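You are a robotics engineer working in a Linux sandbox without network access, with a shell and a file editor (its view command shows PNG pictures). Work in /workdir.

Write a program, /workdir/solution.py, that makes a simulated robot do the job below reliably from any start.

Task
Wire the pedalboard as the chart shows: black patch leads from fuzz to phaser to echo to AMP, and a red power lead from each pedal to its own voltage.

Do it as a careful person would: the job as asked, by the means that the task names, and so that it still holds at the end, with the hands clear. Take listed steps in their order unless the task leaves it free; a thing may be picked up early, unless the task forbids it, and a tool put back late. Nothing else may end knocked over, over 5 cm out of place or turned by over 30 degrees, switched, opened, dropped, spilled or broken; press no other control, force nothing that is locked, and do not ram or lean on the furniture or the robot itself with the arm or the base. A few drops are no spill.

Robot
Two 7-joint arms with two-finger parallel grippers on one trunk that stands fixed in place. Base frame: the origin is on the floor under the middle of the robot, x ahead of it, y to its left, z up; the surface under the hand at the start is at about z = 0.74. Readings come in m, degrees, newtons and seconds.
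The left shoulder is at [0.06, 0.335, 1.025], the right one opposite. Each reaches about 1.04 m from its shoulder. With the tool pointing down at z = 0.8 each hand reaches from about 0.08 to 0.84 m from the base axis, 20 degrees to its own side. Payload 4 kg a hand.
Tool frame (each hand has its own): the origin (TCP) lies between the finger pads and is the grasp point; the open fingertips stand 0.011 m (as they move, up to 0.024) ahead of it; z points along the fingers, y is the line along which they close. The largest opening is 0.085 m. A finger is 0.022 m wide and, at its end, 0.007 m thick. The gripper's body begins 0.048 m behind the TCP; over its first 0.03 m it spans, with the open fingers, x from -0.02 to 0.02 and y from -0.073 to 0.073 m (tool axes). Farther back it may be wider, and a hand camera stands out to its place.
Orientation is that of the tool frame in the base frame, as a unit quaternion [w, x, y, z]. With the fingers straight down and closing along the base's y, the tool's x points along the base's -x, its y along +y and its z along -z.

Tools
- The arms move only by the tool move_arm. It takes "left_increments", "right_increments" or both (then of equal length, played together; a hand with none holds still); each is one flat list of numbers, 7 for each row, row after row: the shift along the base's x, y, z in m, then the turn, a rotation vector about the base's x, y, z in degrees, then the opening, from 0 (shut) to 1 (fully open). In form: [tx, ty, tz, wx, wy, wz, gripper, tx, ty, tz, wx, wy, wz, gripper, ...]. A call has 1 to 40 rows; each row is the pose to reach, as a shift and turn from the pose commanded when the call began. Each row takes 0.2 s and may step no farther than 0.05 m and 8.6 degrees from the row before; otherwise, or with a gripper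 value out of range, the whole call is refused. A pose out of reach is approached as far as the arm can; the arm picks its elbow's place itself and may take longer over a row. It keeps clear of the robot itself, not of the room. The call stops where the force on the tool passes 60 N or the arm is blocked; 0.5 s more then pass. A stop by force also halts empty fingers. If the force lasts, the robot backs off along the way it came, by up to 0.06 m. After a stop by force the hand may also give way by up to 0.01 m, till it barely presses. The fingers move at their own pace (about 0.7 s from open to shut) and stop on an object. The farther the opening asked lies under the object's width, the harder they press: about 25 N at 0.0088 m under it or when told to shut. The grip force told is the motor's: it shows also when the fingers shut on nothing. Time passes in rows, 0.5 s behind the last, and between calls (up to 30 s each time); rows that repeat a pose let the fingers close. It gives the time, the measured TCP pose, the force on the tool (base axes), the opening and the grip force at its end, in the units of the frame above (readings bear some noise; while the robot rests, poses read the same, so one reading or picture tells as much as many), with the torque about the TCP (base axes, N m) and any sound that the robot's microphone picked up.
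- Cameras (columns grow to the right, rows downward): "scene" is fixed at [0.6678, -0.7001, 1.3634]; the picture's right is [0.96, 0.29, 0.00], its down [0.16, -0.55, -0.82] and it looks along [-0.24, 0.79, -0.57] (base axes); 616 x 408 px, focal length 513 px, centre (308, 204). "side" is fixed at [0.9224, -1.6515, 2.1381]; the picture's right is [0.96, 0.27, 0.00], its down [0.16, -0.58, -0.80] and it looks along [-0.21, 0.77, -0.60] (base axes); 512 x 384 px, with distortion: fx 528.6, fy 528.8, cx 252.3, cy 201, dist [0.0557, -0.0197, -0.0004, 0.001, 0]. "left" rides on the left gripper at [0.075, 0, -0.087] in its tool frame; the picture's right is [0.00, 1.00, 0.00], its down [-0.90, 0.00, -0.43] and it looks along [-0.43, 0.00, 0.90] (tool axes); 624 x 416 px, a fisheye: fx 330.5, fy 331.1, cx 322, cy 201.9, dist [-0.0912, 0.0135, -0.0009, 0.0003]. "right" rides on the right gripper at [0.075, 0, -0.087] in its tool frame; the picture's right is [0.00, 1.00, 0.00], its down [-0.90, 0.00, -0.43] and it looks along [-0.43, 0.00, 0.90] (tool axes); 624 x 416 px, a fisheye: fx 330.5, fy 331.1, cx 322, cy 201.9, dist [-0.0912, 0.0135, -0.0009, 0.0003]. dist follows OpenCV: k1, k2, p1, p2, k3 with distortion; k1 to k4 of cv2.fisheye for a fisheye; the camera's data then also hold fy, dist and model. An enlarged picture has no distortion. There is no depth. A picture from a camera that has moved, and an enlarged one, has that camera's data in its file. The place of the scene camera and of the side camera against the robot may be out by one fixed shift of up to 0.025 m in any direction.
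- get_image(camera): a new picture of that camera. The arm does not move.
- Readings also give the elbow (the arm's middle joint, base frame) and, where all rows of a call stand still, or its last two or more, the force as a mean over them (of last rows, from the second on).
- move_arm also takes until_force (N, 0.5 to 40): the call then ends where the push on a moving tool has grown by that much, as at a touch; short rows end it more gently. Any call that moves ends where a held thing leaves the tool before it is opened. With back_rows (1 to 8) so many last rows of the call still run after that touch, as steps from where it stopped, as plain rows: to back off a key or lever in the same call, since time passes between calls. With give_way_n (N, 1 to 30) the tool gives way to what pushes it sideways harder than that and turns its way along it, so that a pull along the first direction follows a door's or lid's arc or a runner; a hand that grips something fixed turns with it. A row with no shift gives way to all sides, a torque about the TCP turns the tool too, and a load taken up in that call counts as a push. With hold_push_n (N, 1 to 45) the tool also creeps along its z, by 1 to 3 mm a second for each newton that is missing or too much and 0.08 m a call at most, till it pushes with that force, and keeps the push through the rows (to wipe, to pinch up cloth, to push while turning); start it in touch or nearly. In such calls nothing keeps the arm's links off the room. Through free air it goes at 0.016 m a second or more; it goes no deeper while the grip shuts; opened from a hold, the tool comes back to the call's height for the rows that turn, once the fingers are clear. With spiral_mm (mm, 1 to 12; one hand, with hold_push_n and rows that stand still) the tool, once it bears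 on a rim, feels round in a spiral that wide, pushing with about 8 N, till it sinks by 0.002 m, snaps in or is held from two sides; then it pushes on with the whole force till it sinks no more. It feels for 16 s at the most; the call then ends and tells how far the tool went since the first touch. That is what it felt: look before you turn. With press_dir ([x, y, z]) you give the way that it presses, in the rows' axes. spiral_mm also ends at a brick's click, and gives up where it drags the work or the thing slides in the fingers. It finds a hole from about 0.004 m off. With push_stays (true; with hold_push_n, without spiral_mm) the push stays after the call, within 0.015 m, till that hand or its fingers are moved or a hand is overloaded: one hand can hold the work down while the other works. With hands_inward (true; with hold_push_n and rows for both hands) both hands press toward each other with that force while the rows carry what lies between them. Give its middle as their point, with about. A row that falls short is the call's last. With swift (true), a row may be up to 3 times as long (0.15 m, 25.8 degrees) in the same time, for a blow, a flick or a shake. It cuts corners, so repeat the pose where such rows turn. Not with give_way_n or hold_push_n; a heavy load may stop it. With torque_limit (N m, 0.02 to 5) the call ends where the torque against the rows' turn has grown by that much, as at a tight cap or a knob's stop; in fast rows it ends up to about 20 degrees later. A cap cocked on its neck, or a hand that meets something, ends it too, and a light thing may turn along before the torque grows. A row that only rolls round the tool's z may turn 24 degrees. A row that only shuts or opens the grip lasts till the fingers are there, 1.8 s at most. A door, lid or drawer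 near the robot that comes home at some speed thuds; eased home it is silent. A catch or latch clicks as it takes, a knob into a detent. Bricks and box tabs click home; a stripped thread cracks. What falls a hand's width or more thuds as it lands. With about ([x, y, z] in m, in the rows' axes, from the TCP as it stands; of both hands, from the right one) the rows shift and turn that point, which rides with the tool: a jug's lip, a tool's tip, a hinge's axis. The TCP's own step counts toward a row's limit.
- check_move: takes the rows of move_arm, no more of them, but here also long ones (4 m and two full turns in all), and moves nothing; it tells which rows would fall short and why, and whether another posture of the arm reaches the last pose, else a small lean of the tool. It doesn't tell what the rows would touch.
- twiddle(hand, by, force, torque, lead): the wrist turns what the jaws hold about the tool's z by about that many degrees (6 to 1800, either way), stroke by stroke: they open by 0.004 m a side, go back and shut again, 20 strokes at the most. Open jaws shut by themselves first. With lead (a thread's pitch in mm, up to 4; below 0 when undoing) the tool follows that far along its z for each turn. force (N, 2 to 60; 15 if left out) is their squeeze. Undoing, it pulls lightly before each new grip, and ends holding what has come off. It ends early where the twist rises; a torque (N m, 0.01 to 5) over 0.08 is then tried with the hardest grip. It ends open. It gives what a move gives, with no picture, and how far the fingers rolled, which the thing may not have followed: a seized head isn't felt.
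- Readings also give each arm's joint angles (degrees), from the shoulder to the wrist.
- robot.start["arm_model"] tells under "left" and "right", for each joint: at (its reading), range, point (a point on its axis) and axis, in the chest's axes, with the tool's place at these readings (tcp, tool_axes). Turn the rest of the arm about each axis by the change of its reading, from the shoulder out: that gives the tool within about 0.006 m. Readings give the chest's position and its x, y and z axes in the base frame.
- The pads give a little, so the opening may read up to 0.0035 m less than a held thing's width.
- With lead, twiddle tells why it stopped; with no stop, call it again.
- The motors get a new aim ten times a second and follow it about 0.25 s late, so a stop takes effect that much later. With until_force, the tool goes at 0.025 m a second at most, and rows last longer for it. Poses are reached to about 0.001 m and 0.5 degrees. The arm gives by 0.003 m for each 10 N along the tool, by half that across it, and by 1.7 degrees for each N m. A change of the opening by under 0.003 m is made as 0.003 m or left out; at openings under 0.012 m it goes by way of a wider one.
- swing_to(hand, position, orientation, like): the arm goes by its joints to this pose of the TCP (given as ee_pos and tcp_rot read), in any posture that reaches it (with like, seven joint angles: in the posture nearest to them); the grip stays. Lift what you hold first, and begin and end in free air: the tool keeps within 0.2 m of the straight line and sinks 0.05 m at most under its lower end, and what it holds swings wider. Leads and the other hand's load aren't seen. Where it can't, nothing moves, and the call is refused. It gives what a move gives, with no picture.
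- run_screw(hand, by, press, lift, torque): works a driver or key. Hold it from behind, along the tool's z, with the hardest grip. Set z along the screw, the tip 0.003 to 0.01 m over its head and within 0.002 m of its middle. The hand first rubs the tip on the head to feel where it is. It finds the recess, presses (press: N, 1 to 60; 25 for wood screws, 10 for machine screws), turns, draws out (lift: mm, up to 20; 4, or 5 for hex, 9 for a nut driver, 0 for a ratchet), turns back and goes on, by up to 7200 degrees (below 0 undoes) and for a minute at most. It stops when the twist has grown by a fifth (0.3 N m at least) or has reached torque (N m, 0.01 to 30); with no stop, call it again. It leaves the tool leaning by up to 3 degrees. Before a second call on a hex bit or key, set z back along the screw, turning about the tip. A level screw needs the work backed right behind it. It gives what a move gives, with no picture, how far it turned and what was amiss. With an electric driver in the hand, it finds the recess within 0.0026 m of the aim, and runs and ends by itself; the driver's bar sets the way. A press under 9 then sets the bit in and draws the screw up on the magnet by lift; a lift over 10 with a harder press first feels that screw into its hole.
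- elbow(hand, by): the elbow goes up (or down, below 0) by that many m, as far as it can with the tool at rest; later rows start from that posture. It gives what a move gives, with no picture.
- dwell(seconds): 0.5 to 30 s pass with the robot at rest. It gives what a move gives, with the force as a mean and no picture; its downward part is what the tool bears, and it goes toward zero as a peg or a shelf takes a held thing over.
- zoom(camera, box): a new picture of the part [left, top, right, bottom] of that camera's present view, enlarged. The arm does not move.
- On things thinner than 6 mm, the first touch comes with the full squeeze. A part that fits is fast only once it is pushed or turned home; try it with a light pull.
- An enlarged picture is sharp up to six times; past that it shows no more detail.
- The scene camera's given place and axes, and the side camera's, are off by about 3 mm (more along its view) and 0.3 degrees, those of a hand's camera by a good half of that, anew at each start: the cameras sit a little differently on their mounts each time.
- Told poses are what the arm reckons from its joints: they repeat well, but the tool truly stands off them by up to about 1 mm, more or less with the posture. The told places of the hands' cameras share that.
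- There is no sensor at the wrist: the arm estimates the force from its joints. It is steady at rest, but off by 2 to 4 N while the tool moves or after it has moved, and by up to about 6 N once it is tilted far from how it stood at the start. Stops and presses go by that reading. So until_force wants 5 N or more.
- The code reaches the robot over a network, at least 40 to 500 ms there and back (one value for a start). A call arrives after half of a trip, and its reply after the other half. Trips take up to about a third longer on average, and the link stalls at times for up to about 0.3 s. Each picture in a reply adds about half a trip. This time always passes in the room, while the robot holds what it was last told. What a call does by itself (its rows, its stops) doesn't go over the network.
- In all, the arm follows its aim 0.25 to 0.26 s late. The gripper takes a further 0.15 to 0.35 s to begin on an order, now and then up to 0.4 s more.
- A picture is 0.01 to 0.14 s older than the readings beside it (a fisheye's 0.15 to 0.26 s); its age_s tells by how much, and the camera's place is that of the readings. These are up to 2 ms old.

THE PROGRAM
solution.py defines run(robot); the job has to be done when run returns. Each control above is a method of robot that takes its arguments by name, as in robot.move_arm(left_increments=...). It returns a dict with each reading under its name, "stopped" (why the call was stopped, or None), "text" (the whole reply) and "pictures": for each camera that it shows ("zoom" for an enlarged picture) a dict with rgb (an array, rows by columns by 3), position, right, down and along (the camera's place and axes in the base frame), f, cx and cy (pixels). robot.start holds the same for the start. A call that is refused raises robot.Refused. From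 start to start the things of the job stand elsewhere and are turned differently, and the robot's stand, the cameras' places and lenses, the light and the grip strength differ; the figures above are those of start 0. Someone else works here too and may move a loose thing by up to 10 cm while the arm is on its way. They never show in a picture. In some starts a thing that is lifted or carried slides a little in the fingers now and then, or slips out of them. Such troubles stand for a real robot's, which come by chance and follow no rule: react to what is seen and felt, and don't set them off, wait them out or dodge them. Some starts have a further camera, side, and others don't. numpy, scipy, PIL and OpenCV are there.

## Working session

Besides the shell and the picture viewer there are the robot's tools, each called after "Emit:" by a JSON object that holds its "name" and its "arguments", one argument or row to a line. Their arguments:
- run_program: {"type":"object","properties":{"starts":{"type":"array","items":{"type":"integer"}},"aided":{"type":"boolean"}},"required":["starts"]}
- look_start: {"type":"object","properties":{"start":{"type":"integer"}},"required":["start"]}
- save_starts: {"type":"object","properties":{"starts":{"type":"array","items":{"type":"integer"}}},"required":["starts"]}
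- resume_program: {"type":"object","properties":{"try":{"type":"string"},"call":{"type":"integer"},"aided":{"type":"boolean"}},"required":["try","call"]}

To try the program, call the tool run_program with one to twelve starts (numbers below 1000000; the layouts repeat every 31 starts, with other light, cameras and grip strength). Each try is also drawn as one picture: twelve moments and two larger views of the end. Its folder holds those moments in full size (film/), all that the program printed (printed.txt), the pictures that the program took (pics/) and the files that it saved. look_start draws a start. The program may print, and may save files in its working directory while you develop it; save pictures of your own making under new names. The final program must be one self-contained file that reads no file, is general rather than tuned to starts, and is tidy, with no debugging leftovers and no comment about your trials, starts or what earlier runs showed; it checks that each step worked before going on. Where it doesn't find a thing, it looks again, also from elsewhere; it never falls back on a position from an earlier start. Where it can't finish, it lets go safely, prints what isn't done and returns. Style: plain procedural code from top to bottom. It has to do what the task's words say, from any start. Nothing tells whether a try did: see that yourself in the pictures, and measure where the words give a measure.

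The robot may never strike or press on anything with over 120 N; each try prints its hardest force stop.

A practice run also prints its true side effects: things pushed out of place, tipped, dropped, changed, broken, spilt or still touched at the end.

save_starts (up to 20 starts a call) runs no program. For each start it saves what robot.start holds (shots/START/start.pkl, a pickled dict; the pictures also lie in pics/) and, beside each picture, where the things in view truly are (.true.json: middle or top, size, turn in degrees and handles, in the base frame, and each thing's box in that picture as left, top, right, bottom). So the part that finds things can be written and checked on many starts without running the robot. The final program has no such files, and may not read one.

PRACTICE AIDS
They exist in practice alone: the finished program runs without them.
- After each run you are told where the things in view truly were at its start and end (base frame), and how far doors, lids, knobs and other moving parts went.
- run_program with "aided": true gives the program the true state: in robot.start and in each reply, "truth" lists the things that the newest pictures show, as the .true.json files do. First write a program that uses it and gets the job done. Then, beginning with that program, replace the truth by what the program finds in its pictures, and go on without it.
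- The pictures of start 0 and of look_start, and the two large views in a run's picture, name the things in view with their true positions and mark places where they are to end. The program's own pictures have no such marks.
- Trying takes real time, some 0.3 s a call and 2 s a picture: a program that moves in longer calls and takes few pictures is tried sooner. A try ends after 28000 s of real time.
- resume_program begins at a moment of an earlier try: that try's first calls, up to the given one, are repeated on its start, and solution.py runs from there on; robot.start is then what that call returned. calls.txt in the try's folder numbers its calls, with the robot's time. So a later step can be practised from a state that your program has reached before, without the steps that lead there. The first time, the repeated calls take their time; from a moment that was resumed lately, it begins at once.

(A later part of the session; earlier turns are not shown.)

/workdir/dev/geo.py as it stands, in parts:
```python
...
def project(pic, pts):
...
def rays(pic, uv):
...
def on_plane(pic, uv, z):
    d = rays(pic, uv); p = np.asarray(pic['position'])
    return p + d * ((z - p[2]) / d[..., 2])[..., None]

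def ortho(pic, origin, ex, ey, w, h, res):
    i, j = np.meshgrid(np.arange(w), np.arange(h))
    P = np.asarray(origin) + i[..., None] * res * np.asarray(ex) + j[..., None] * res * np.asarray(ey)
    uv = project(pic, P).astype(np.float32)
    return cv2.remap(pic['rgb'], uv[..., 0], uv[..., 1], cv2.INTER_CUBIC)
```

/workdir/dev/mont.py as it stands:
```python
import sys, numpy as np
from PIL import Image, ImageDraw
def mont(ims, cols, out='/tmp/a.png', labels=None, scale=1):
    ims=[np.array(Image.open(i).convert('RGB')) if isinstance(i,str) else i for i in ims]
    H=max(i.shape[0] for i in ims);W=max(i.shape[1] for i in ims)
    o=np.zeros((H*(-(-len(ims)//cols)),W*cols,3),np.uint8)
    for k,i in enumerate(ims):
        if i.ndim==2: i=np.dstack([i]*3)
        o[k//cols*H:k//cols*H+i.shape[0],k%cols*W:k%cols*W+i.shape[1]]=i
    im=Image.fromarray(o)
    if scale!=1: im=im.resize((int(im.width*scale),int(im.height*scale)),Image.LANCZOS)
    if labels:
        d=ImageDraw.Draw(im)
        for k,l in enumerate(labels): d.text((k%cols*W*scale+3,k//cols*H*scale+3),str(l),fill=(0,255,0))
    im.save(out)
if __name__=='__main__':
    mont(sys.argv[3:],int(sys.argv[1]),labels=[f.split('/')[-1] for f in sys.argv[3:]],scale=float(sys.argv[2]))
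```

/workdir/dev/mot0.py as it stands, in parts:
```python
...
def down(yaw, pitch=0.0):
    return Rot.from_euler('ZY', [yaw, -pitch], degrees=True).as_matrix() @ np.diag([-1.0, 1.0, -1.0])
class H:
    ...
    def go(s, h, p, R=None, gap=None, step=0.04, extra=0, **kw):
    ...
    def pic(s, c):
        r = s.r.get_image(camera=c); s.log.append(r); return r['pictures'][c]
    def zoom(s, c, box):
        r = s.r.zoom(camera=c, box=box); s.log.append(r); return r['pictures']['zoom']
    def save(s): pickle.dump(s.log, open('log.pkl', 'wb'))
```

View /tmp/a.png

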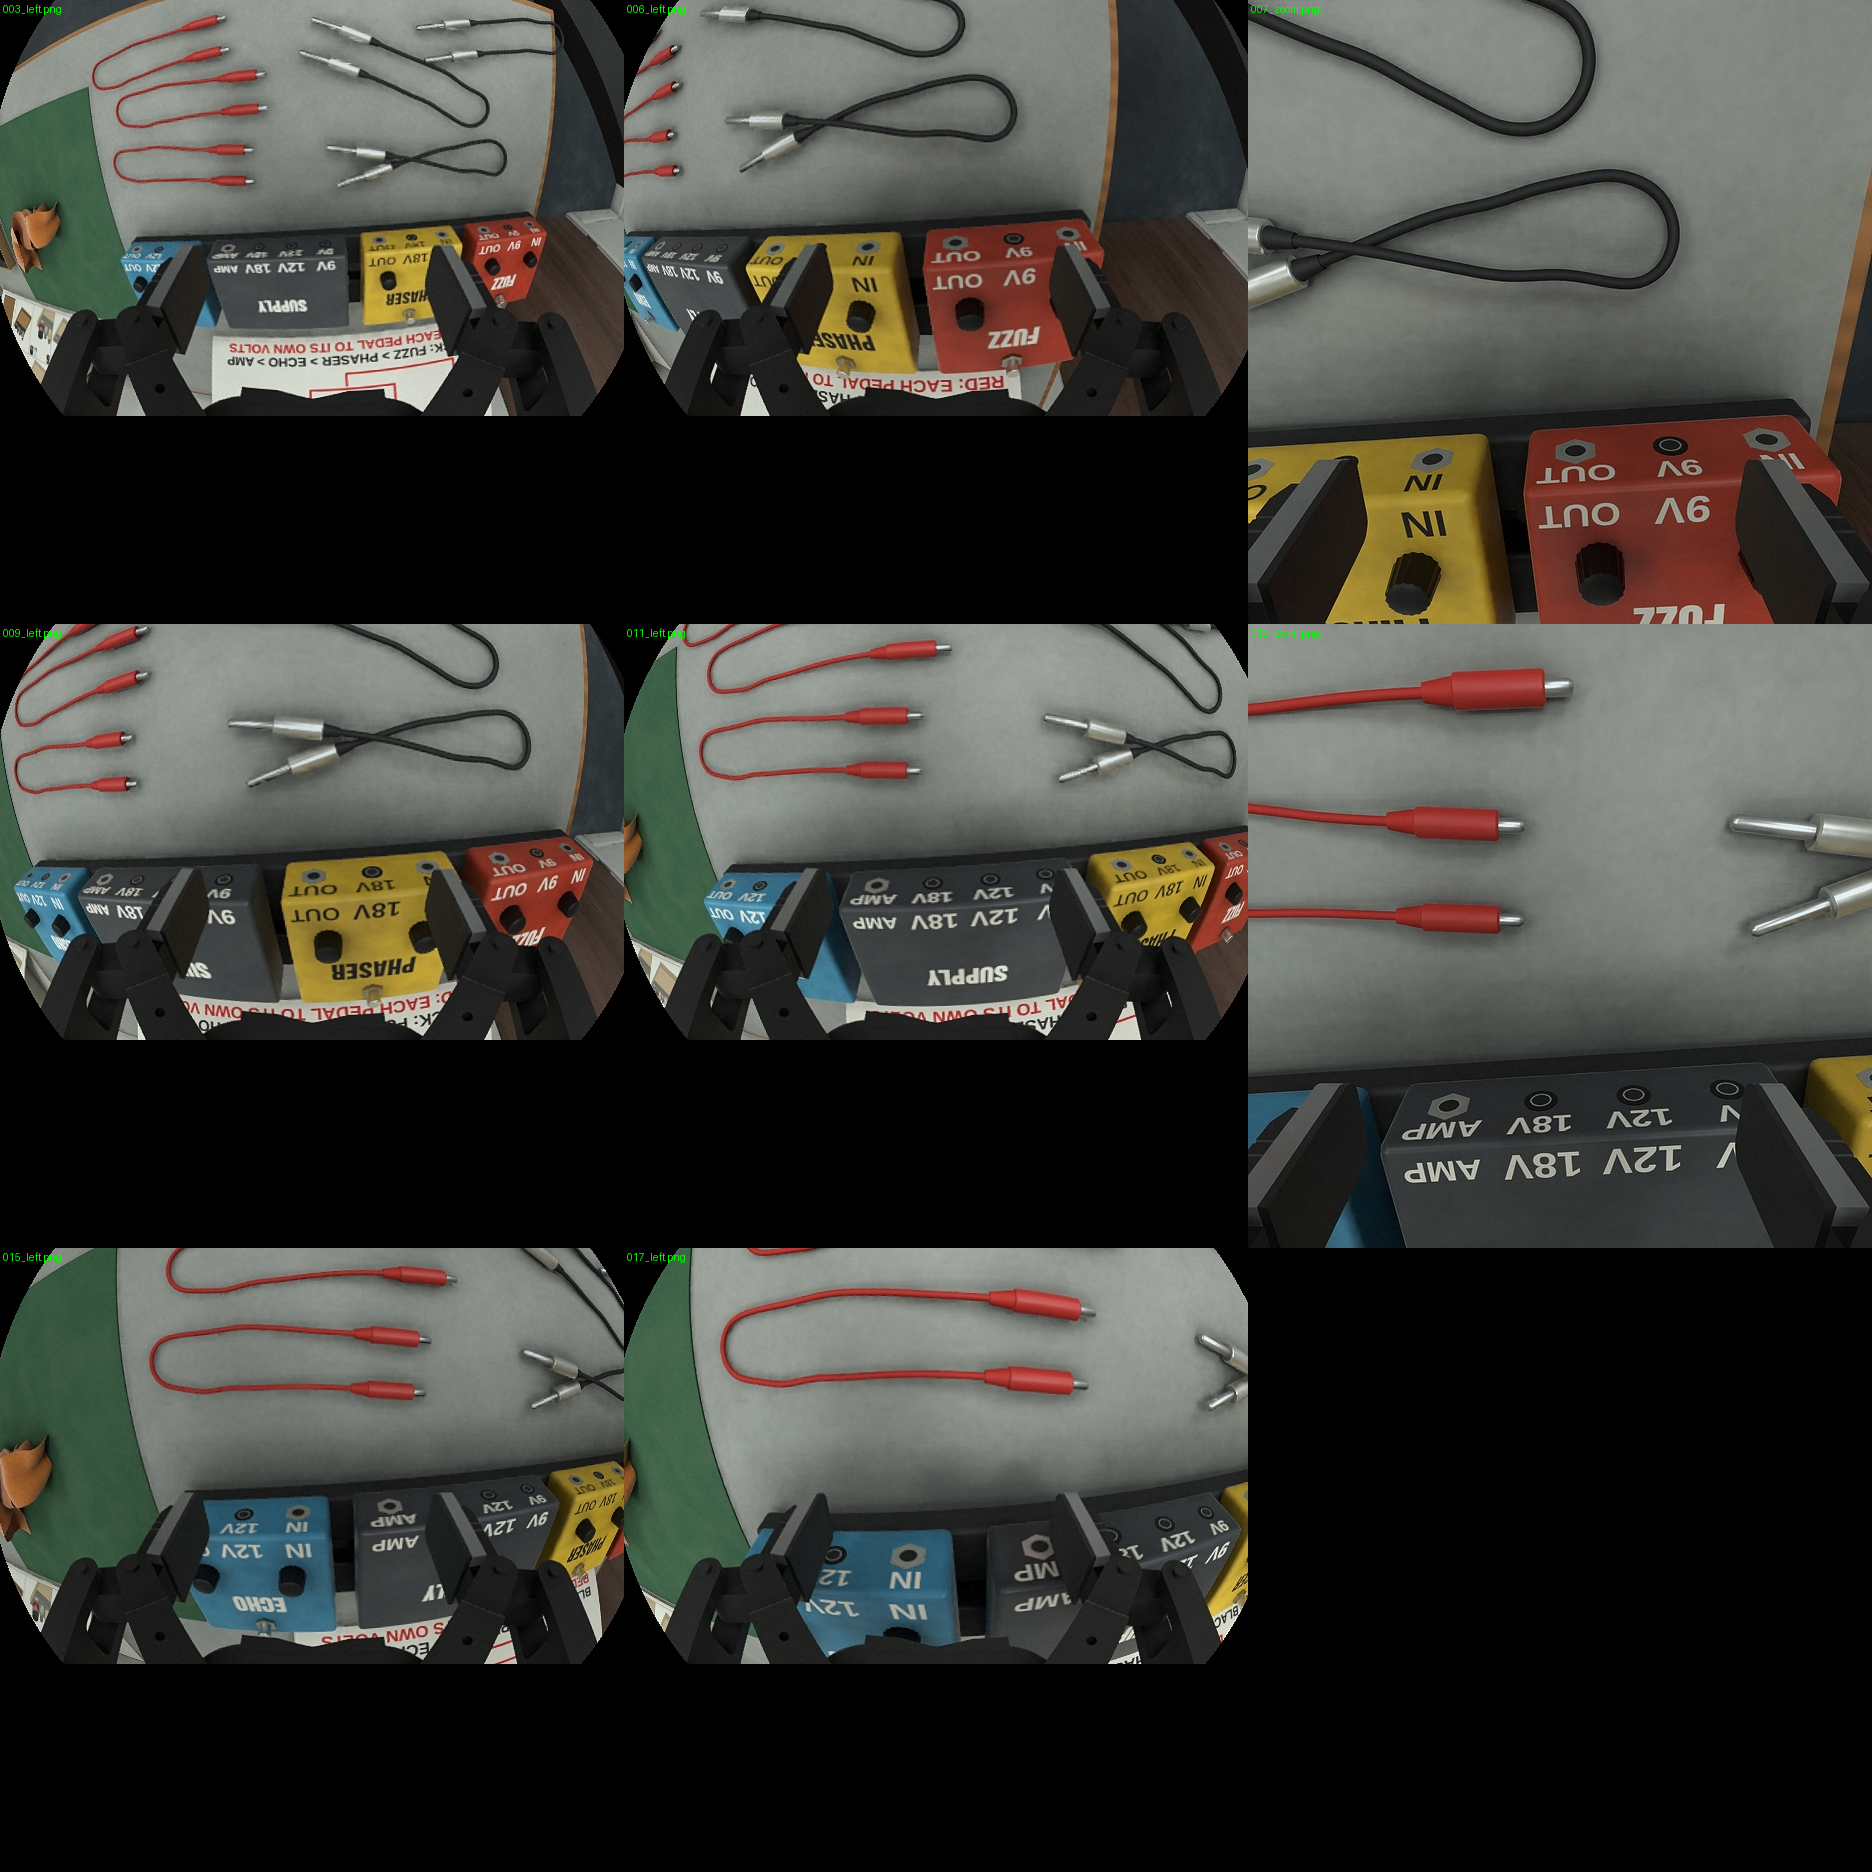

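```bash
cd /workdir/dev && cat > t2.py <<'EOF'
from geo import *
from mont import mont
import pickle
L=pickle.load(open('../runs/003_start0/log.pkl','rb'))
P=[list(r['pictures'].values())[0] for r in L if r['pictures']]
def tri(obs):
    A=np.zeros((3,3));b=np.zeros(3)
    for k,uv in obs:
        d=rays(P[k],np.array(uv,float));M=np.eye(3)-np.outer(d,d);A+=M;b+=M@P[k]['position']
    x=np.linalg.solve(A,b)
    return x,[np.round(project(P[k],x)-uv,1) for k,uv in obs]
o=lambda k,u,v:(k,(u-624*(k%3),v-624*(k//3)))
pts={}
pts['fuzzOUT']=tri([o(0,484,231),o(1,955,243),o(2,1575,451),o(3,499,859)])
pts['phIN']=tri([o(1,867,247),o(2,1433,459),o(4,1190,854),o(3,427,867)])
pts['phOUT']=tri([o(0,383,239),o(3,314,877),o(4,1124,867),o(1,779,252)])
pts['AMP']=tri([o(0,228,248),o(4,877,885),o(5,1449,1106),o(6,390,1507),o(7,1040,1546)])
pts['echoIN']=tri([o(4,795,883),o(6,298,1513),o(7,908,1556),o(3,62,878)])
for k,v in pts.items(): print(k,v)
a=pts['fuzzOUT'][0];b=pts['echoIN'][0];u=(b-a);u[2]=0;u/=np.linalg.norm(u);print(u,np.degrees(np.arctan2(u[1],u[0])))
n=np.array([-u[1],u[0],0])
for k,v in pts.items(): print(k,np.round([(v[0]-a)@u,(v[0]-a)@n,v[0][2]],4))
ims=[]
for k in (1,3,4,6):
    im=ortho(P[k],a-0.1*u+[0,0,0.035],u,[0,0,-1],1500,240,1/3000)
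    for x in np.arange(-.1,.4,.01): im[-8 if round(x*100)%5 else -20:,int((x+.1)*3000)]=(255,0,255)
    ims.append(im)
mont(ims,1)
EOF
python3 t2.py
```

```text
fuzzOUT (array([0.46110352, 0.17817752, 0.78777996]), [array([-0. , -0.8]), array([0.3, 1.1]), array([-0.3,  2.2]), array([-0.1, -0.8])])
phIN (array([0.49856044, 0.14216833, 0.78860998]), [array([0.5, 0.7]), array([-1.6,  1.8]), array([-0.4, -0.6]), array([ 0.8, -1. ])])
phOUT (array([0.54798883, 0.09855681, 0.78816879]), [array([-1.3,  1.9]), array([ 3.7, -0.4]), array([-0.2, -1.3]), array([-1.2, -1.1])])
AMP (array([ 0.66325175, -0.01074555,  0.78910882]), [array([0.4, 0.1]), array([ 0.6, -0.2]), array([-1.6,  0.6]), array([-0.4, -1.6]), array([0.2, 1.8])])
echoIN (array([ 0.70157214, -0.04967392,  0.79250702]), [array([1.8, 2.5]), array([-0.8, -1.4]), array([-0.6,  2.4]), array([-0.4, -2.1])])
[ 0.72589382 -0.68780678  0.        ] -43.45674597815661
fuzzOUT [0.     0.     0.7878]
phIN [ 5.200e-02 -4.000e-04  7.886e-01]
phOUT [0.1178 0.002  0.7882]
AMP [0.2767 0.0019 0.7891]
echoIN [ 0.3313 -0.      0.7925]
```

View /tmp/a.png

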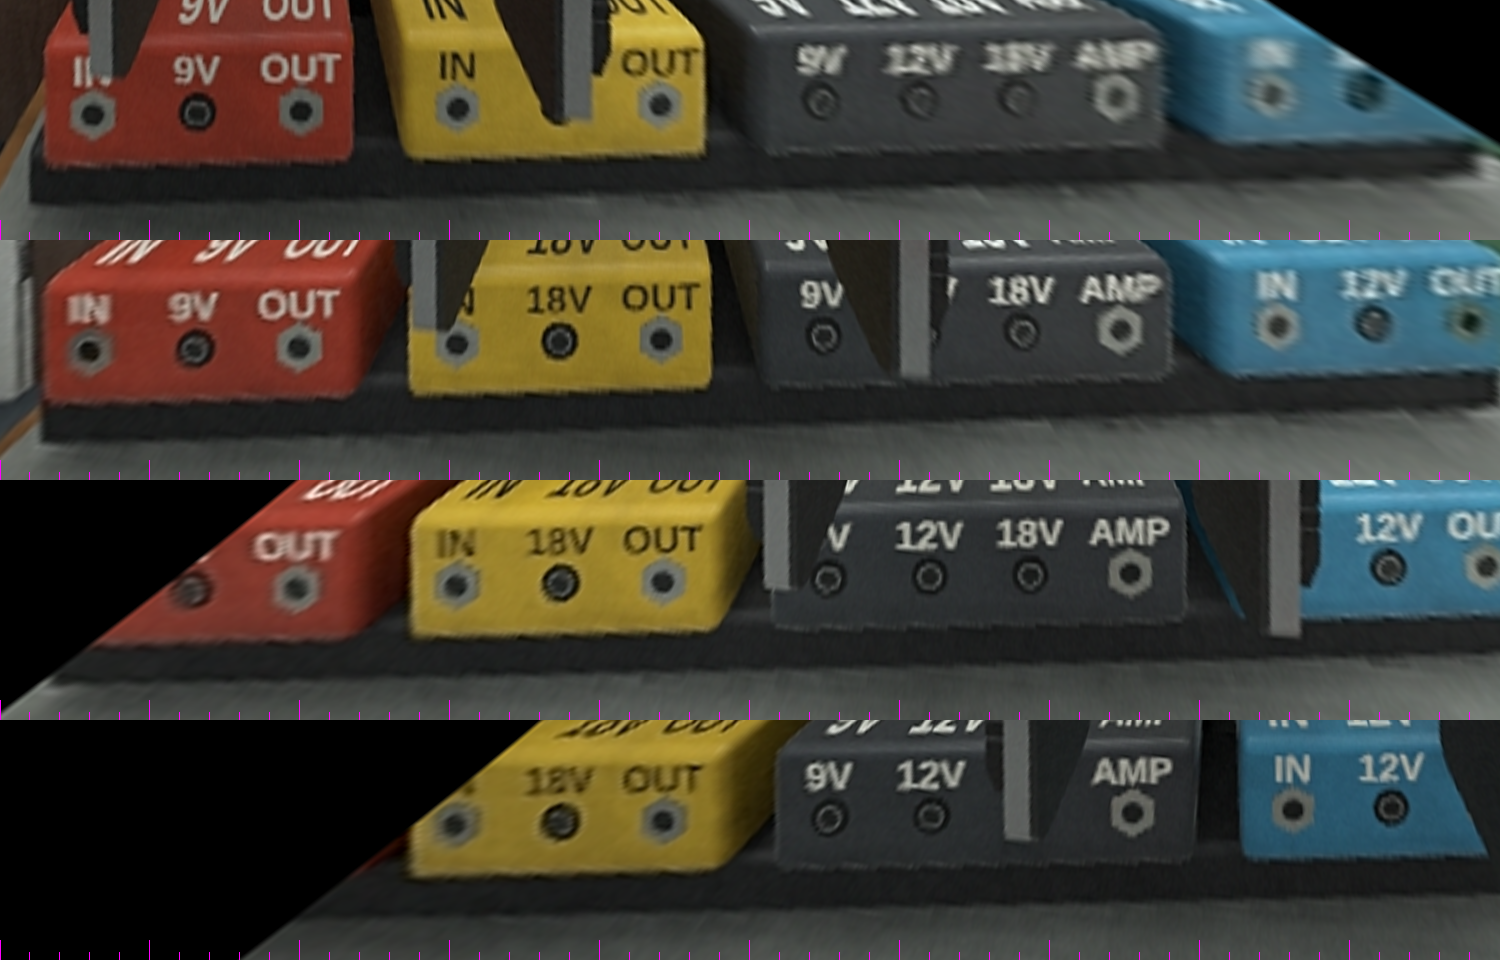

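```bash
cd /workdir/dev && cat > t3.py <<'EOF'
from geo import *
from mont import mont
import pickle
L=pickle.load(open('../runs/003_start0/log.pkl','rb'))
P=[list(r['pictures'].values())[0] for r in L if r['pictures']]
for t in L[-4].get('truth',[]): print(t)
ims=[]
def tile(k,c,hd,z):
    a=np.array([np.cos(np.radians(hd)),np.sin(np.radians(hd)),0]);b=np.array([a[1],-a[0],0])
    im=ortho(P[k],np.array([*c,z])-0.045*a-0.015*b,a,b,900,300,1e-4)
    for x in range(0,900,10): im[-6 if x%50 else (-14 if x%100 else -24):,x]=(255,0,255)
    for y in range(0,300,10): im[y,:6 if y%50 else 14]=(255,0,255)
    ims.append(im)
tile(3,[0.504,0.031],-46,0.7465);tile(3,[0.515,0.054],-24,0.748);tile(0,[0.458,-0.051],-67,0.7465)
x=on_plane(P[5],[1460-1248,823-624],0.7455);print(x)
tile(5,x[:2],137,0.7455);tile(5,[.551,-.085],135,.7455);tile(7,x[:2],137,0.7455)
mont(ims,2)
EOF
python3 t3.py
```

```text
{'name': 'patch lead', 'centre': [0.26, 0.07, 0.743], 'corners': [[0.2, 0.09, 0.742], [0.314, 0.015, 0.746], [0.332, 0.045, 0.746], [0.215, 0.114, 0.742]], 'top_z': 0.746}
{'name': 'patch plug', 'centre': [0.342, -0.002, 0.746], 'size': [0.013, 0.013, 0.07], 'yaw': -122.0, 'tilt': 90, 'foot_top_z': [0.74, 0.753]}
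{'name': 'patch plug', 'centre': [0.36, 0.028, 0.746], 'size': [0.013, 0.013, 0.07], 'yaw': 59.0, 'tilt': 90, 'foot_top_z': [0.74, 0.753]}
{'name': 'patch lead', 'centre': [0.4, 0.041, 0.743], 'corners': [[0.413, -0.035, 0.746], [0.444, -0.02, 0.746], [0.388, 0.103, 0.742], [0.362, 0.091, 0.742]], 'top_z': 0.746}
{'name': 'patch plug', 'centre': [0.425, -0.066, 0.746], 'size': [0.013, 0.013, 0.07], 'yaw': -157.0, 'tilt': 90, 'foot_top_z': [0.74, 0.753]}
{'name': 'patch plug', 'centre': [0.458, -0.051, 0.746], 'size': [0.013, 0.013, 0.07], 'yaw': -157.0, 'tilt': 90, 'foot_top_z': [0.74, 0.753]}
{'name': 'patch lead', 'centre': [0.432, 0.113, 0.747], 'corners': [[0.484, 0.057, 0.747], [0.486, 0.069, 0.746], [0.397, 0.166, 0.748], [0.38, 0.15, 0.743]], 'top_z': 0.752}
{'name': 'patch plug', 'centre': [0.504, 0.031, 0.746], 'size': [0.013, 0.013, 0.07], 'yaw': -136.0, 'tilt': 88, 'foot_top_z': [0.738, 0.755]}
{'name': 'patch plug', 'centre': [0.515, 0.054, 0.748], 'size': [0.013, 0.013, 0.07], 'yaw': -134.0, 'tilt': 94, 'foot_top_z': [0.738, 0.758]}
{'name': 'power lead', 'centre': [0.593, -0.231, 0.743], 'corners': [[0.525, -0.196, 0.745], [0.632, -0.281, 0.742], [0.647, -0.262, 0.742], [0.548, -0.17, 0.745]], 'top_z': 0.746}
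{'name': 'power plug', 'centre': [0.508, -0.181, 0.745], 'size': [0.011, 0.011, 0.05], 'yaw': 49.0, 'tilt': 90, 'foot_top_z': [0.74, 0.751]}
{'name': 'power plug', 'centre': [0.531, -0.155, 0.745], 'size': [0.011, 0.011, 0.05], 'yaw': 49.0, 'tilt': 90, 'foot_top_z': [0.74, 0.751]}
{'name': 'power lead', 'centre': [0.607, -0.166, 0.743], 'corners': [[0.542, -0.126, 0.745], [0.642, -0.218, 0.742], [0.659, -0.197, 0.742], [0.567, -0.101, 0.745]], 'top_z': 0.746}
{'name': 'power plug', 'centre': [0.526, -0.11, 0.745], 'size': [0.011, 0.011, 0.05], 'yaw': 45.0, 'tilt': 90, 'foot_top_z': [0.74, 0.751]}
{'name': 'power plug', 'centre': [0.551, -0.085, 0.745], 'size': [0.011, 0.011, 0.05], 'yaw': 45.0, 'tilt': 90, 'foot_top_z': [0.74, 0.751]}
{'name': 'power lead', 'centre': [0.67, -0.131, 0.743], 'corners': [[0.701, -0.185, 0.742], [0.719, -0.169, 0.742], [0.634, -0.063, 0.745], [0.608, -0.086, 0.745]], 'top_z': 0.746}
[ 0.59112367 -0.07142075  0.7455    ]
```

View /tmp/a.png

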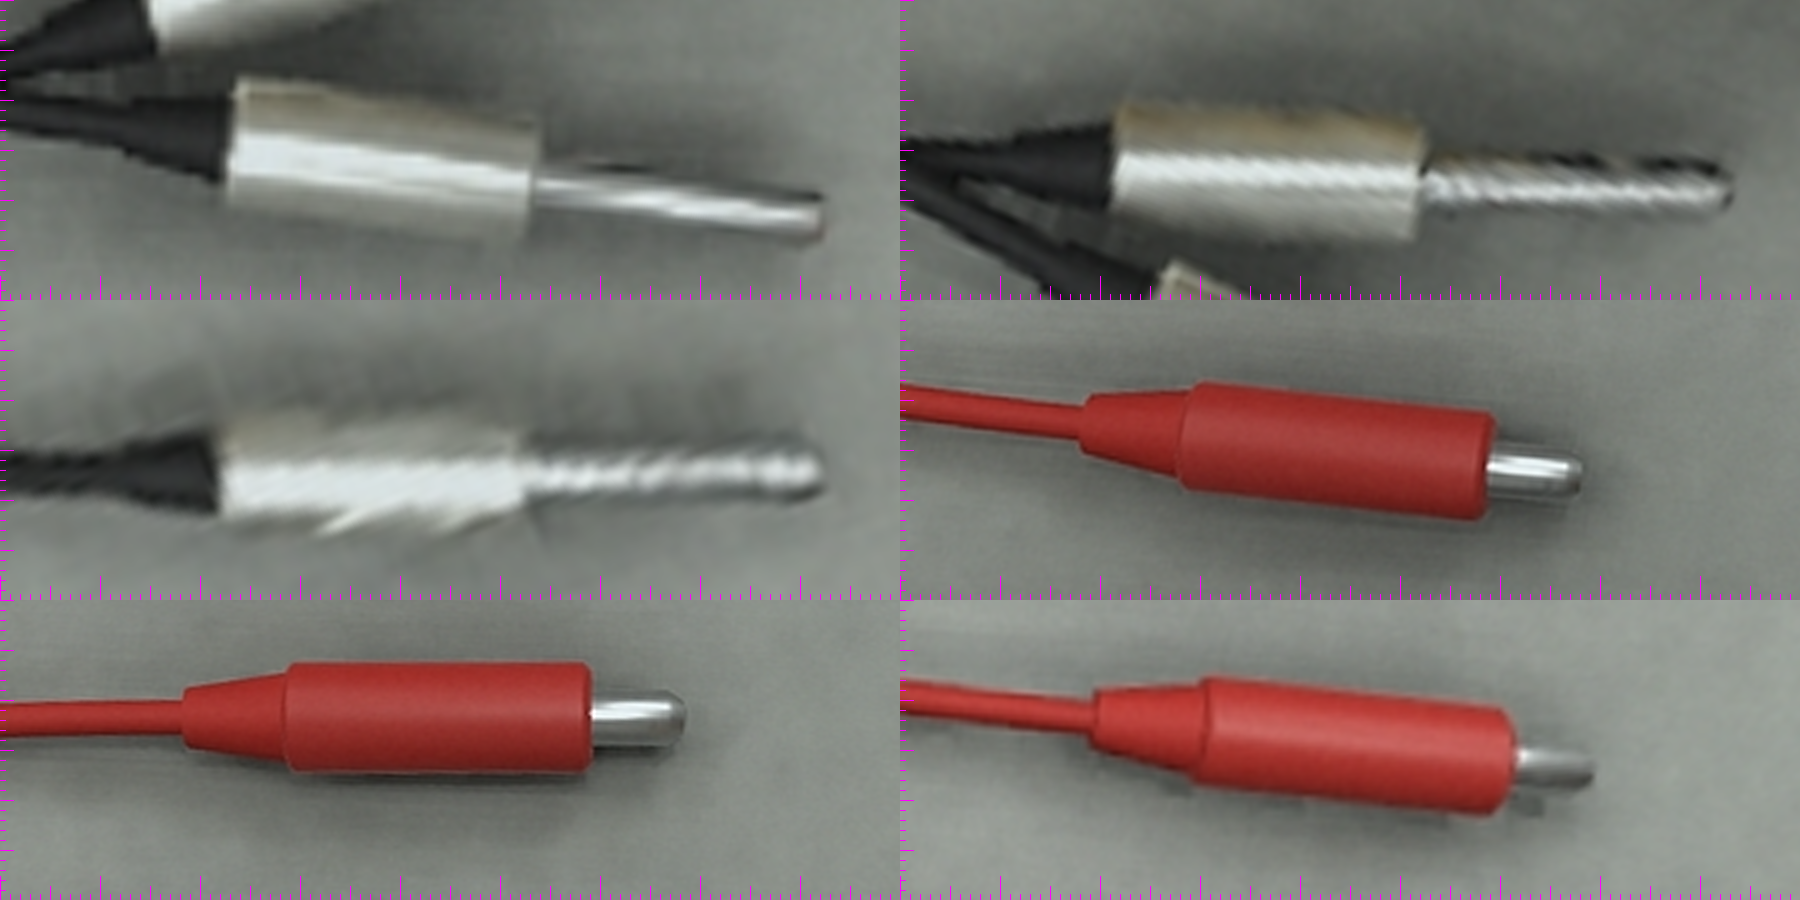

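```bash
cd /workdir/dev && cat > ex2.py <<'EOF'
def brief(r, h):
    return [l for l in r['text'].split('\n') if not any(l.startswith(k) for k in ('left_', 'right_', 'chest', 'clock'))]
def run(robot):
    h = H(robot)
    h.go('left', [0.35, 0.5, 1.05])
    r = robot.check_move(right_increments=[0, 0.1, -0.2, 0, 0, 0, 1, 0, 0.1, -0.2, 0, 0, 45, 1, 0, 0.1, -0.2, 0, 0, 90, 1, 0, 0.1, -0.2, 0, 0, 135, 1, 0.5, 0.1, -0.2, 0, 0, 0, 1])
    print(r)
    for yaw in (0, 20, 40, 60, 80, 100):
        r = h.go('right', [0.55, -0.05, 0.9], down(yaw)); print(r['right_tcp_rot'], r['right_elbow'], brief(r, 'right'))
    r = h.go('right', [0.5, -0.2, 1.05], down(0))
    j = list(r['right_joint angles']); j[4] -= 180; j[5] = -j[5]; j[6] -= 180
    try:
        r = robot.swing_to(hand='right', position=r['right_ee_pos'], orientation=r['right_tcp_rot'], like=j)
        print(r['text'])
    except robot.Refused as e:
        print('refused', e)
    for yaw in (0, 45, 90, 135, 170, 90, 0, -45, -90, -135):
        r = h.go('right', [0.55, -0.05, 0.9], down(yaw)); print(r['right_tcp_rot'], r['right_elbow'], brief(r, 'right'))
    for p in ([0.4, 0.15, 0.9], [0.3, -0.1, 0.85], [0.3, -0.4, 0.85], [0.55, -0.6, 0.9], [0.75, -0.2, 0.9]):
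        r = h.go('right', p, down(0)); print(r['right_tcp_rot'], r['right_elbow'], brief(r, 'right'))
EOF
cat geo.py mot0.py ex2.py > ../solution.py
```

```text
(no output)
```

Emit:
{"name": "run_program", "arguments": {
  "starts": [0]
}}

```text
start 0: the program ran to its end; ended at 64 s after 25 calls; force stops 0; side effects: none; picture: runs/004_start0/film.png
truly, at the start (base frame, m): patch lead middle [0.26, 0.07, 0.743]; patch plug middle [0.342, -0.002, 0.746], turned -122.0 degrees; patch plug middle [0.36, 0.028, 0.746], turned 59.0 degrees; patch lead middle [0.4, 0.041, 0.743]; patch plug middle [0.425, -0.066, 0.746], turned -157.0 degrees; patch plug middle [0.458, -0.051, 0.746], turned -157.0 degrees; patch lead middle [0.432, 0.113, 0.747]; patch plug middle [0.504, 0.031, 0.746], turned -136.0 degrees; patch plug middle [0.515, 0.054, 0.748], turned -134.0 degrees; power lead middle [0.593, -0.231, 0.743]; power plug middle [0.508, -0.181, 0.745], turned 49.0 degrees; power plug middle [0.531, -0.155, 0.745], turned 49.0 degrees; power lead middle [0.607, -0.166, 0.743]; power plug middle [0.526, -0.11, 0.745], turned 45.0 degrees; power plug middle [0.551, -0.085, 0.745], turned 45.0 degrees; power lead middle [0.67, -0.131, 0.743]
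truly, at the end (base frame, m): patch lead middle [0.26, 0.07, 0.743]; patch plug middle [0.342, -0.002, 0.746], turned -122.0 degrees; patch plug middle [0.36, 0.028, 0.746], turned 59.0 degrees; patch lead middle [0.4, 0.041, 0.743]; patch plug middle [0.425, -0.066, 0.746], turned -157.0 degrees; patch plug middle [0.458, -0.051, 0.746], turned -157.0 degrees; patch lead middle [0.432, 0.113, 0.747]; patch plug middle [0.504, 0.031, 0.746], turned -136.0 degrees; patch plug middle [0.515, 0.054, 0.748], turned -134.0 degrees; power lead middle [0.593, -0.231, 0.743]; power plug middle [0.508, -0.181, 0.745], turned 49.0 degrees; power plug middle [0.531, -0.155, 0.745], turned 49.0 degrees; power lead middle [0.607, -0.166, 0.743]; power plug middle [0.526, -0.11, 0.745], turned 45.0 degrees; power plug middle [0.551, -0.085, 0.745], turned 45.0 degrees; power lead middle [0.67, -0.131, 0.743]
] F [-1.3, -1.0, 0.2] gap 0.0851 None [] 45.0
[0.002, 0.255, 0.967, -0.002] [0.4321, -0.339, 1.222] ["right joints allow a turn about the tool's z of: [110.0, -280.0]"]
go right [ 0.55 -0.05  0.9 ] -> [0.5499, -0.0495, 0.9] [1.6, 59.0, -68.3, 71.4, -126.3, -82.7, -138.9] F [-0.7, -6.1, 0.8] gap 0.0851 None [] 46.8
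[0.003, 0.606, 0.796, -0.003] [0.4179, -0.3299, 1.2471] ["right joints allow a turn about the tool's z of: [60.0, -320.0]"]
go right [ 0.55 -0.05  0.9 ] -> [0.5502, -0.0504, 0.9003] [6.4, 51.1, -50.1, 71.7, -141.3, -74.3, -175.4] F [-0.3, -0.9, -1.2] gap 0.0851 None [] 48.6
[0.003, 0.864, 0.503, -0.002] [0.383, -0.3011, 1.2931] ["right joints allow a turn about the tool's z of: [20.0, -360.0]"]
go right [ 0.55 -0.05  0.9 ] -> [0.5506, -0.0509, 0.9006] [26.1, 42.0, -6.6, 72.4, -175.3, -66.2, -175.3] F [0.4, -1.3, -1.8] gap 0.0851 None [] 50.1
[0.0, 0.947, 0.322, -0.003] [0.3149, -0.2119, 1.3379] ['right hand out of reach, approached as far as the arm can: row 4 (row 4: joint 5, 7 at its end (1 is at the shoulder); short by 0.001 m and 7.0 degrees)', "right joints allow a turn about the tool's z of: [0.0, -360.0]"]
go right [0.4  0.15 0.9 ] -> [0.4008, 0.1488, 0.8999] [34.8, 52.0, -44.9, 66.1, -144.5, -75.0, -84.1] F [-1.6, -4.3, -0.4] gap 0.0851 None [] 54.1
[0.003, 0.064, 0.998, -0.001] [0.334, -0.1478, 1.287] ["right joints allow a turn about the tool's z of: [110.0, -270.0]"]
go right [ 0.3  -0.1   0.85] -> [0.3004, -0.1018, 0.8503] [7.3, 30.0, -49.3, 123.0, -144.8, -41.8, -87.7] F [0.1, -1.3, 2.0] gap 0.0851 None [] 56.2
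[0.004, 0.065, 0.998, 0.0] [0.2651, -0.311, 1.3919] ["right joints allow a turn about the tool's z of: [120.0, -310.0]"]
go right [ 0.3  -0.4   0.85] -> [0.3, -0.4016, 0.8498] [-63.4, 24.4, -59.3, 136.4, -143.0, -36.1, -32.2] F [-1.3, -1.0, -0.3] gap 0.0851 None [] 58.5
[0.003, 0.065, 0.998, 0.001] [0.1281, -0.4849, 1.4101] ["right joints allow a turn about the tool's z of: [170.0, -270.0]"]
go right [ 0.55 -0.6   0.9 ] -> [0.5505, -0.6008, 0.8997] [-53.5, 51.1, -51.7, 73.0, -140.7, -73.7, -5.2] F [0.3, -1.1, -2.0] gap 0.0851 None [] 60.9
[0.001, 0.065, 0.998, 0.002] [0.247, -0.5951, 1.2928] ["right joints allow a turn about the tool's z of: [190.0, -200.0]"]
go right [ 0.75 -0.2   0.9 ] -> [0.7501, -0.2019, 0.8991] [5.1, 70.4, -45.2, 18.4, -137.6, -96.1, -25.7] F [-1.2, -0.9, -0.6] gap 0.0851 None [] 64.0
[0.002, 0.066, 0.998, -0.001] [0.454, -0.3019, 1.17] ["right joints allow a turn about the tool's z of: [150.0, -200.0]"]
```

```bash
cd /workdir; cat $(ls -d runs/* | tail -1)/printed.txt | cut -c1-900
```

```text
go left [0.35 0.5  1.05] -> [0.3506, 0.4997, 1.0503] [-92.4, 29.5, -92.8, 99.4, 29.7, 83.1, 175.3] F [0.4, -1.0, 1.4] gap 0.0851 None [] 3.9
{'stopped': None, 'text': 'right hand would fall short: row 3, 4, 5 (row 3: joint 7 at its end (1 is at the shoulder); short by 0.0 m and 10.0 degrees; no clear posture reaches the last pose from here)', 'right hand would fall short': 'row 3, 4, 5 (row 3: joint 7 at its end (1 is at the shoulder); short by 0.0 m and 10.0 degrees; no clear posture reaches the last pose from here)', 'pictures': {}}
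go right [ 0.55 -0.05  0.9 ] -> [0.5505, -0.05, 0.9008] [8.5, 48.8, -43.6, 71.9, 33.1, 71.8, 127.9] F [0.0, -2.1, -0.5] gap 0.0851 None [] 6.5
[0.0, -0.001, 1.0, 0.0] [0.3711, -0.29, 1.3051] ["right joints allow a turn about the tool's z of: [360.0, -60.0]"]
go right [ 0.55 -0.05  0.9 ] -> [0.5497, -0.0509, 0.9002] [6.8, 50.2, -48.0, 72.0, 36.5, 73.0, 145.5] F [0.5, -2.0, -1.4] gap 0.0851 None [] 7.7
[0.0, -0.172, 0.985, 0.001] [0.379, -0.2999, 1.2978] ["right joints allow a turn about the tool's z of: [360.0, -40.0]"]
go right [ 0.55 -0.05  0.9 ] -> [0.5502, -0.0497, 0.9006] [5.3, 51.7, -52.2, 71.9, 39.9, 74.5, 163.3] F [0.6, -3.1, -0.7] gap 0.0851 None [] 9.6
[0.0, -0.34, 0.94, 0.002] [0.3872, -0.3068, 1.289] ["right joints allow a turn about the tool's z of: [360.0, -20.0]"]
go right [ 0.55 -0.05  0.9 ] -> [0.5501, -0.0494, 0.9004] [0.8, 59.6, -69.9, 71.6, 54.7, 83.0, 175.4] F [0.5, -2.9, -1.3] gap 0.0851 None [] 10.8
[0.001, -0.501, 0.866, 0.0] [0.4199, -0.3341, 1.243] ["right joints allow a turn about the tool's z of: [360.0, 0.0]"]
go right [ 0.55 -0.05  0.9 ] -> [0.5495, -0.0495, 0.8996] [2.6, 84.1, -113.7, 71.9, 91.6, 114.2, 175.3] F [0.2, -3.1, -0.7] gap 0.0851 None [] 12.4
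[0.0, -0.579, 0.816, 0.001] [0.4781, -0.3251, 1.074] ['right hand out of reach, approached as far as the arm can: row 3 (row 3: joint 7 at its end (1 is at the shoulder); short by 0.0 m and 9.0 degrees)', "right joints allow a turn about the tool's z of: [350.0, 0.0]"]
go right [ 0.55 -0.05  0.9 ] -> [0.5496, -0.0495, 0.9] [2.7, 84.1, -113.7, 71.8, 91.6, 114.2, 175.3] F [0.4, -2.9, -0.6] gap 0.0851 None [] 13.2
[0.001, -0.579, 0.816, 0.001] [0.4781, -0.3251, 1.074] ['right hand out of reach, approached as far as the arm can: row 1 (row 1: joint 7 at its end (1 is at the shoulder); short by 0.0 m and 7.0 degrees)', "right joints allow a turn about the tool's z of: [350.0, 0.0]"]
go right [ 0.5  -0.2   1.05] -> [0.4999, -0.2002, 1.0501] [-23.6, 50.4, -94.0, 78.5, 51.6, 100.4, 90.4] F [0.6, -1.4, -0.4] gap 0.0851 None [] 16.4
clock: 29.1
left_ee_pos: [0.3505, 0.4995, 1.0503]
left_tcp_rot: [0.0, 0.0, 1.0, 0.0]
left_force: [1.4, 1.6, -0.2]
left_wrist_torque: [-0.22, 0.15, -0.06]
left_finger_gap: 0.0851
left_grasp_force: 0.1
left_joint angles: [-92.4, 29.5, -92.8, 99.5, 29.7, 83.1, 175.3]
left_elbow: [0.0402, 0.5311, 1.3941]
right_ee_pos: [0.4998, -0.2002, 1.0497]
right_tcp_rot: [0.0, 0.256, 0.967, -0.002]
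right_force: [1.0, 0.2, -1.1]
right_wrist_torque: [-0.06, 0.29, -0.15]
right_finger_gap: 0.0851
right_grasp_force: 0.1
right_joint angles: [-23.7, 47.7, -89.9, 78.5, -131.6, -97.8, -87.3]
right_elbow: [0.336, -0.464, 1.313]
chest position: [-0.0, -0.0001, 1.0248]
chest axes: [[1.0, 0.0, 0.0], [0.0, 1.0, 0.0], [0.0, 0.0, 1.0]]
go right [ 0.55 -0.05  0.9 ] -> [0.5505, -0.0505, 0.9003] [-0.1, 62.5, -75.6, 71.8, -120.4, -86.3, -96.8] F [1.1, -2.5, -0.8] gap 0.0851 None [] 31.6
[0.002, 0.256, 0.967, 0.0] [0.4301, -0.341, 1.2252] ["right joints allow a turn about the tool's z of: [110.0, -280.0]"]
go right [ 0.55 -0.05  0.9 ] -> [0.5505, -0.0512, 0.8998] [-1.0, 66.3, -82.6, 72.0, -114.6, -90.5, -54.2] F [-1.7, -3.5, -2.1] gap 0.0851 None [] 33.4
[0.002, -0.135, 0.991, 0.001] [0.4418, -0.347, 1.2001] ["right joints allow a turn about the tool's z of: [150.0, -230.0]"]
go right [ 0.55 -0.05  0.9 ] -> [0.5498, -0.05, 0.9003] [-1.1, 69.0, -87.5, 72.0, -110.8, -93.8, -10.9] F [-0.9, -1.7, -0.5] gap 0.0851 None [] 35.9
[0.001, -0.502, 0.865, 0.003] [0.4501, -0.349, 1.181] ["right joints allow a turn about the tool's z of: [200.0, -190.0]"]
go right [ 0.55 -0.05  0.9 ] -> [0.5498, -0.0499, 0.9001] [-0.9, 72.2, -92.8, 72.0, -106.3, -97.7, 32.8] F [0.4, -1.2, -0.2] gap 0.0851 None [] 37.7
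[-0.002, 0.796, -0.605, -0.002] [0.4578, -0.348, 1.1601] ["right joints allow a turn about the tool's z of: [240.0, -140.0]"]
go right [ 0.55 -0.05  0.9 ] -> [0.5501, -0.0501, 0.8999] [-0.5, 74.1, -95.9, 71.3, -103.9, -100.4, 67.5] F [-0.4, -1.2, -0.5] gap 0.0851 None [] 39.3
[0.0, 0.941, -0.338, -0.004] [0.4631, -0.3461, 1.1459] ["right joints allow a turn about the tool's z of: [280.0, -110.0]"]
go right [ 0.55 -0.05  0.9 ] -> [0.5501, -0.0501, 0.9007] [-1.0, 69.3, -88.0, 72.0, -110.2, -94.3, -10.9] F [0.0, -2.5, -1.1] gap 0.0851 None [] 42.1
[0.002, -0.504, 0.863, 0.0] [0.451, -0.3479, 1.1801] ["right joints allow a turn about the tool's z of: [200.0, -190.0]"]
go right [ 0.55 -0.05  0.9 ] -> [0.55, -0.0498, 0.8999] [0.1, 62.8, -76.1, 71.7, -119.8, -86.9, -97.2] F [-1.3, -1.0, 0.2] gap 0.0851 None [] 45.0
[0.002, 0.255, 0.967, -0.002] [0.4321, -0.339, 1.222] ["right joints allow a turn about the tool's z of: [110.0, -280.0]"]
go right [ 0.55 -0.05  0.9 ] -> [0.5499, -0.0495, 0.9] [1.6, 59.0, -68.3, 71.4, -126.3, -82.7, -138.9] F [-0.7, -6.1, 0.8] gap 0.0851 None [] 46.8
[0.003, 0.606, 0.796, -0.003] [0.4179, -0.3299, 1.2471] ["right joints allow a turn about the tool's z of: [60.0, -320.0]"]
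go right [ 0.55 -0.05  0.9 ] -> [0.5502, -0.0504, 0.9003] [6.4, 51.1, -50.1, 71.7, -141.3, -74.3, -175.4] F [-0.3, -0.9, -1.2] gap 0.0851 None [] 48.6
[0.003, 0.864, 0.503, -0.002] [0.383, -0.3011, 1.2931] ["right joints allow a turn about the tool's z of: [20.0, -360.0]"]
go right [ 0.55 -0.05  0.9 ] -> [0.5506, -0.0509, 0.9006] [26.1, 42.0, -6.6, 72.4, -175.3, -66.2, -175.3] F [0.4, -1.3, -1.8] gap 0.0851 None [] 50.1
[0.0, 0.947, 0.322, -0.003] [0.3149, -0.2119, 1.3379] ['right hand out of reach, approached as far as the arm can: row 4 (row 4: joint 5, 7 at its end (1 is at the shoulder); short by 0.001 m and 7.0 degrees)', "right joints allow a turn about the tool's z of: [0.0, -360.0]"]
go right [0.4  0.15 0.9 ] -> [0.4008, 0.1488, 0.8999] [34.8, 52.0, -44.9, 66.1, -144.5, -75.0, -84.1] F [-1.6, -4.3, -0.4] gap 0.0851 None [] 54.1
[0.003, 0.064, 0.998, -0.001] [0.334, -0.1478, 1.287] ["right joints allow a turn about the tool's z of: [110.0, -270.0]"]
go right [ 0.3  -0.1   0.85] -> [0.3004, -0.1018, 0.8503] [7.3, 30.0, -49.3, 123.0, -144.8, -41.8, -87.7] F [0.1, -1.3, 2.0] gap 0.0851 None [] 56.2
[0.004, 0.065, 0.998, 0.0] [0.2651, -0.311, 1.3919] ["right joints allow a turn about the tool's z of: [120.0, -310.0]"]
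go right [ 0.3  -0.4   0.85] -> [0.3, -0.4016, 0.8498] [-63.4, 24.4, -59.3, 136.4, -143.0, -36.1, -32.2] F [-1.3, -1.0, -0.3] gap 0.0851 None [] 58.5
[0.003, 0.065, 0.998, 0.001] [0.1281, -0.4849, 1.4101] ["right joints allow a turn about the tool's z of: [170.0, -270.0]"]
go right [ 0.55 -0.6   0.9 ] -> [0.5505, -0.6008, 0.8997] [-53.5, 51.1, -51.7, 73.0, -140.7, -73.7, -5.2] F [0.3, -1.1, -2.0] gap 0.0851 None [] 60.9
[0.001, 0.065, 0.998, 0.002] [0.247, -0.5951, 1.2928] ["right joints allow a turn about the tool's z of: [190.0, -200.0]"]
go right [ 0.75 -0.2   0.9 ] -> [0.7501, -0.2019, 0.8991] [5.1, 70.4, -45.2, 18.4, -137.6, -96.1, -25.7] F [-1.2, -0.9, -0.6] gap 0.0851 None [] 64.0
[0.002, 0.066, 0.998, -0.001] [0.454, -0.3019, 1.17] ["right joints allow a turn about the tool's z of: [150.0, -200.0]"]
```

```bash
cd /workdir/dev && cat > ex3.py <<'EOF'
def brief(r):
    return [l for l in r['text'].split('\n') if not any(l.startswith(k) for k in ('left_', 'right_', 'chest', 'clock', 'left j', 'right j'))]
def flip(h, hand):
    r = h.last; j = list(r[hand + '_joint angles']); j[4] -= 180; j[5] = -j[5]; j[6] -= 180
    h.last = h.r.swing_to(hand=hand, position=r[hand + '_ee_pos'], orientation=r[hand + '_tcp_rot'], like=j)
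    print(h.last[hand + '_joint angles'], h.last[hand + '_ee_pos'], h.last['clock'])
def plugs(r):
    for t in r['truth']:
        if t['name'] == 'patch plug': print('   ', t['centre'], t['yaw'], t['tilt'])
def run(robot):
    h = H(robot)
    h.go('left', [0.42, 0.38, 1.07])
    flip(h, 'left'); flip(h, 'right')
    for gap in (0.05, 0.03, 0.02, 0.013, 0.0):
        h.go('right', [0.46, -0.125, 0.775], down(-45), gap=gap, extra=3)
        r = h.go('right', [0.46, -0.125, 0.745], until_force=6, step=0.002); print(brief(r))
        h.go('right', [0.46, -0.125, 0.775])
    h.go('right', [0.46, -0.125, 0.80], gap=0.028)
    a = np.array([np.cos(np.radians(-67)), np.sin(np.radians(-67)), 0])
    c = np.array([0.458, -0.051, 0]) - 0.011 * a
    h.go('right', c + [0, 0, 0.80], down(-67), extra=1)
    h.pic('right')
    h.go('right', c + [0, 0, 0.766], step=0.01, extra=1)
    h.pic('right')
    h.go('right', c + [0, 0, 0.766], gap=0.0, extra=3); print(h.last['right_grasp_force'])
    h.zoom('right', [222, 216, 422, 416])
    h.go('right', c + [0, 0, 0.82], step=0.02, extra=1)
    h.zoom('right', [222, 216, 422, 416]); plugs(h.log[-1])
    n = np.array([np.cos(np.radians(46)), np.sin(np.radians(46)), 0])
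    J = np.array([0.4611, 0.1782, 0.788])
    h.go('right', J - 0.06 * n + [0, 0, 0.018], down(46), step=0.02, extra=1)
    h.pic('right'); plugs(h.log[-1])
    h.zoom('right', [222, 216, 422, 416])
    h.pic('scene')
    h.save()
EOF
cat geo.py mot0.py ex3.py > ../solution.py
```

```text
(no output)
```

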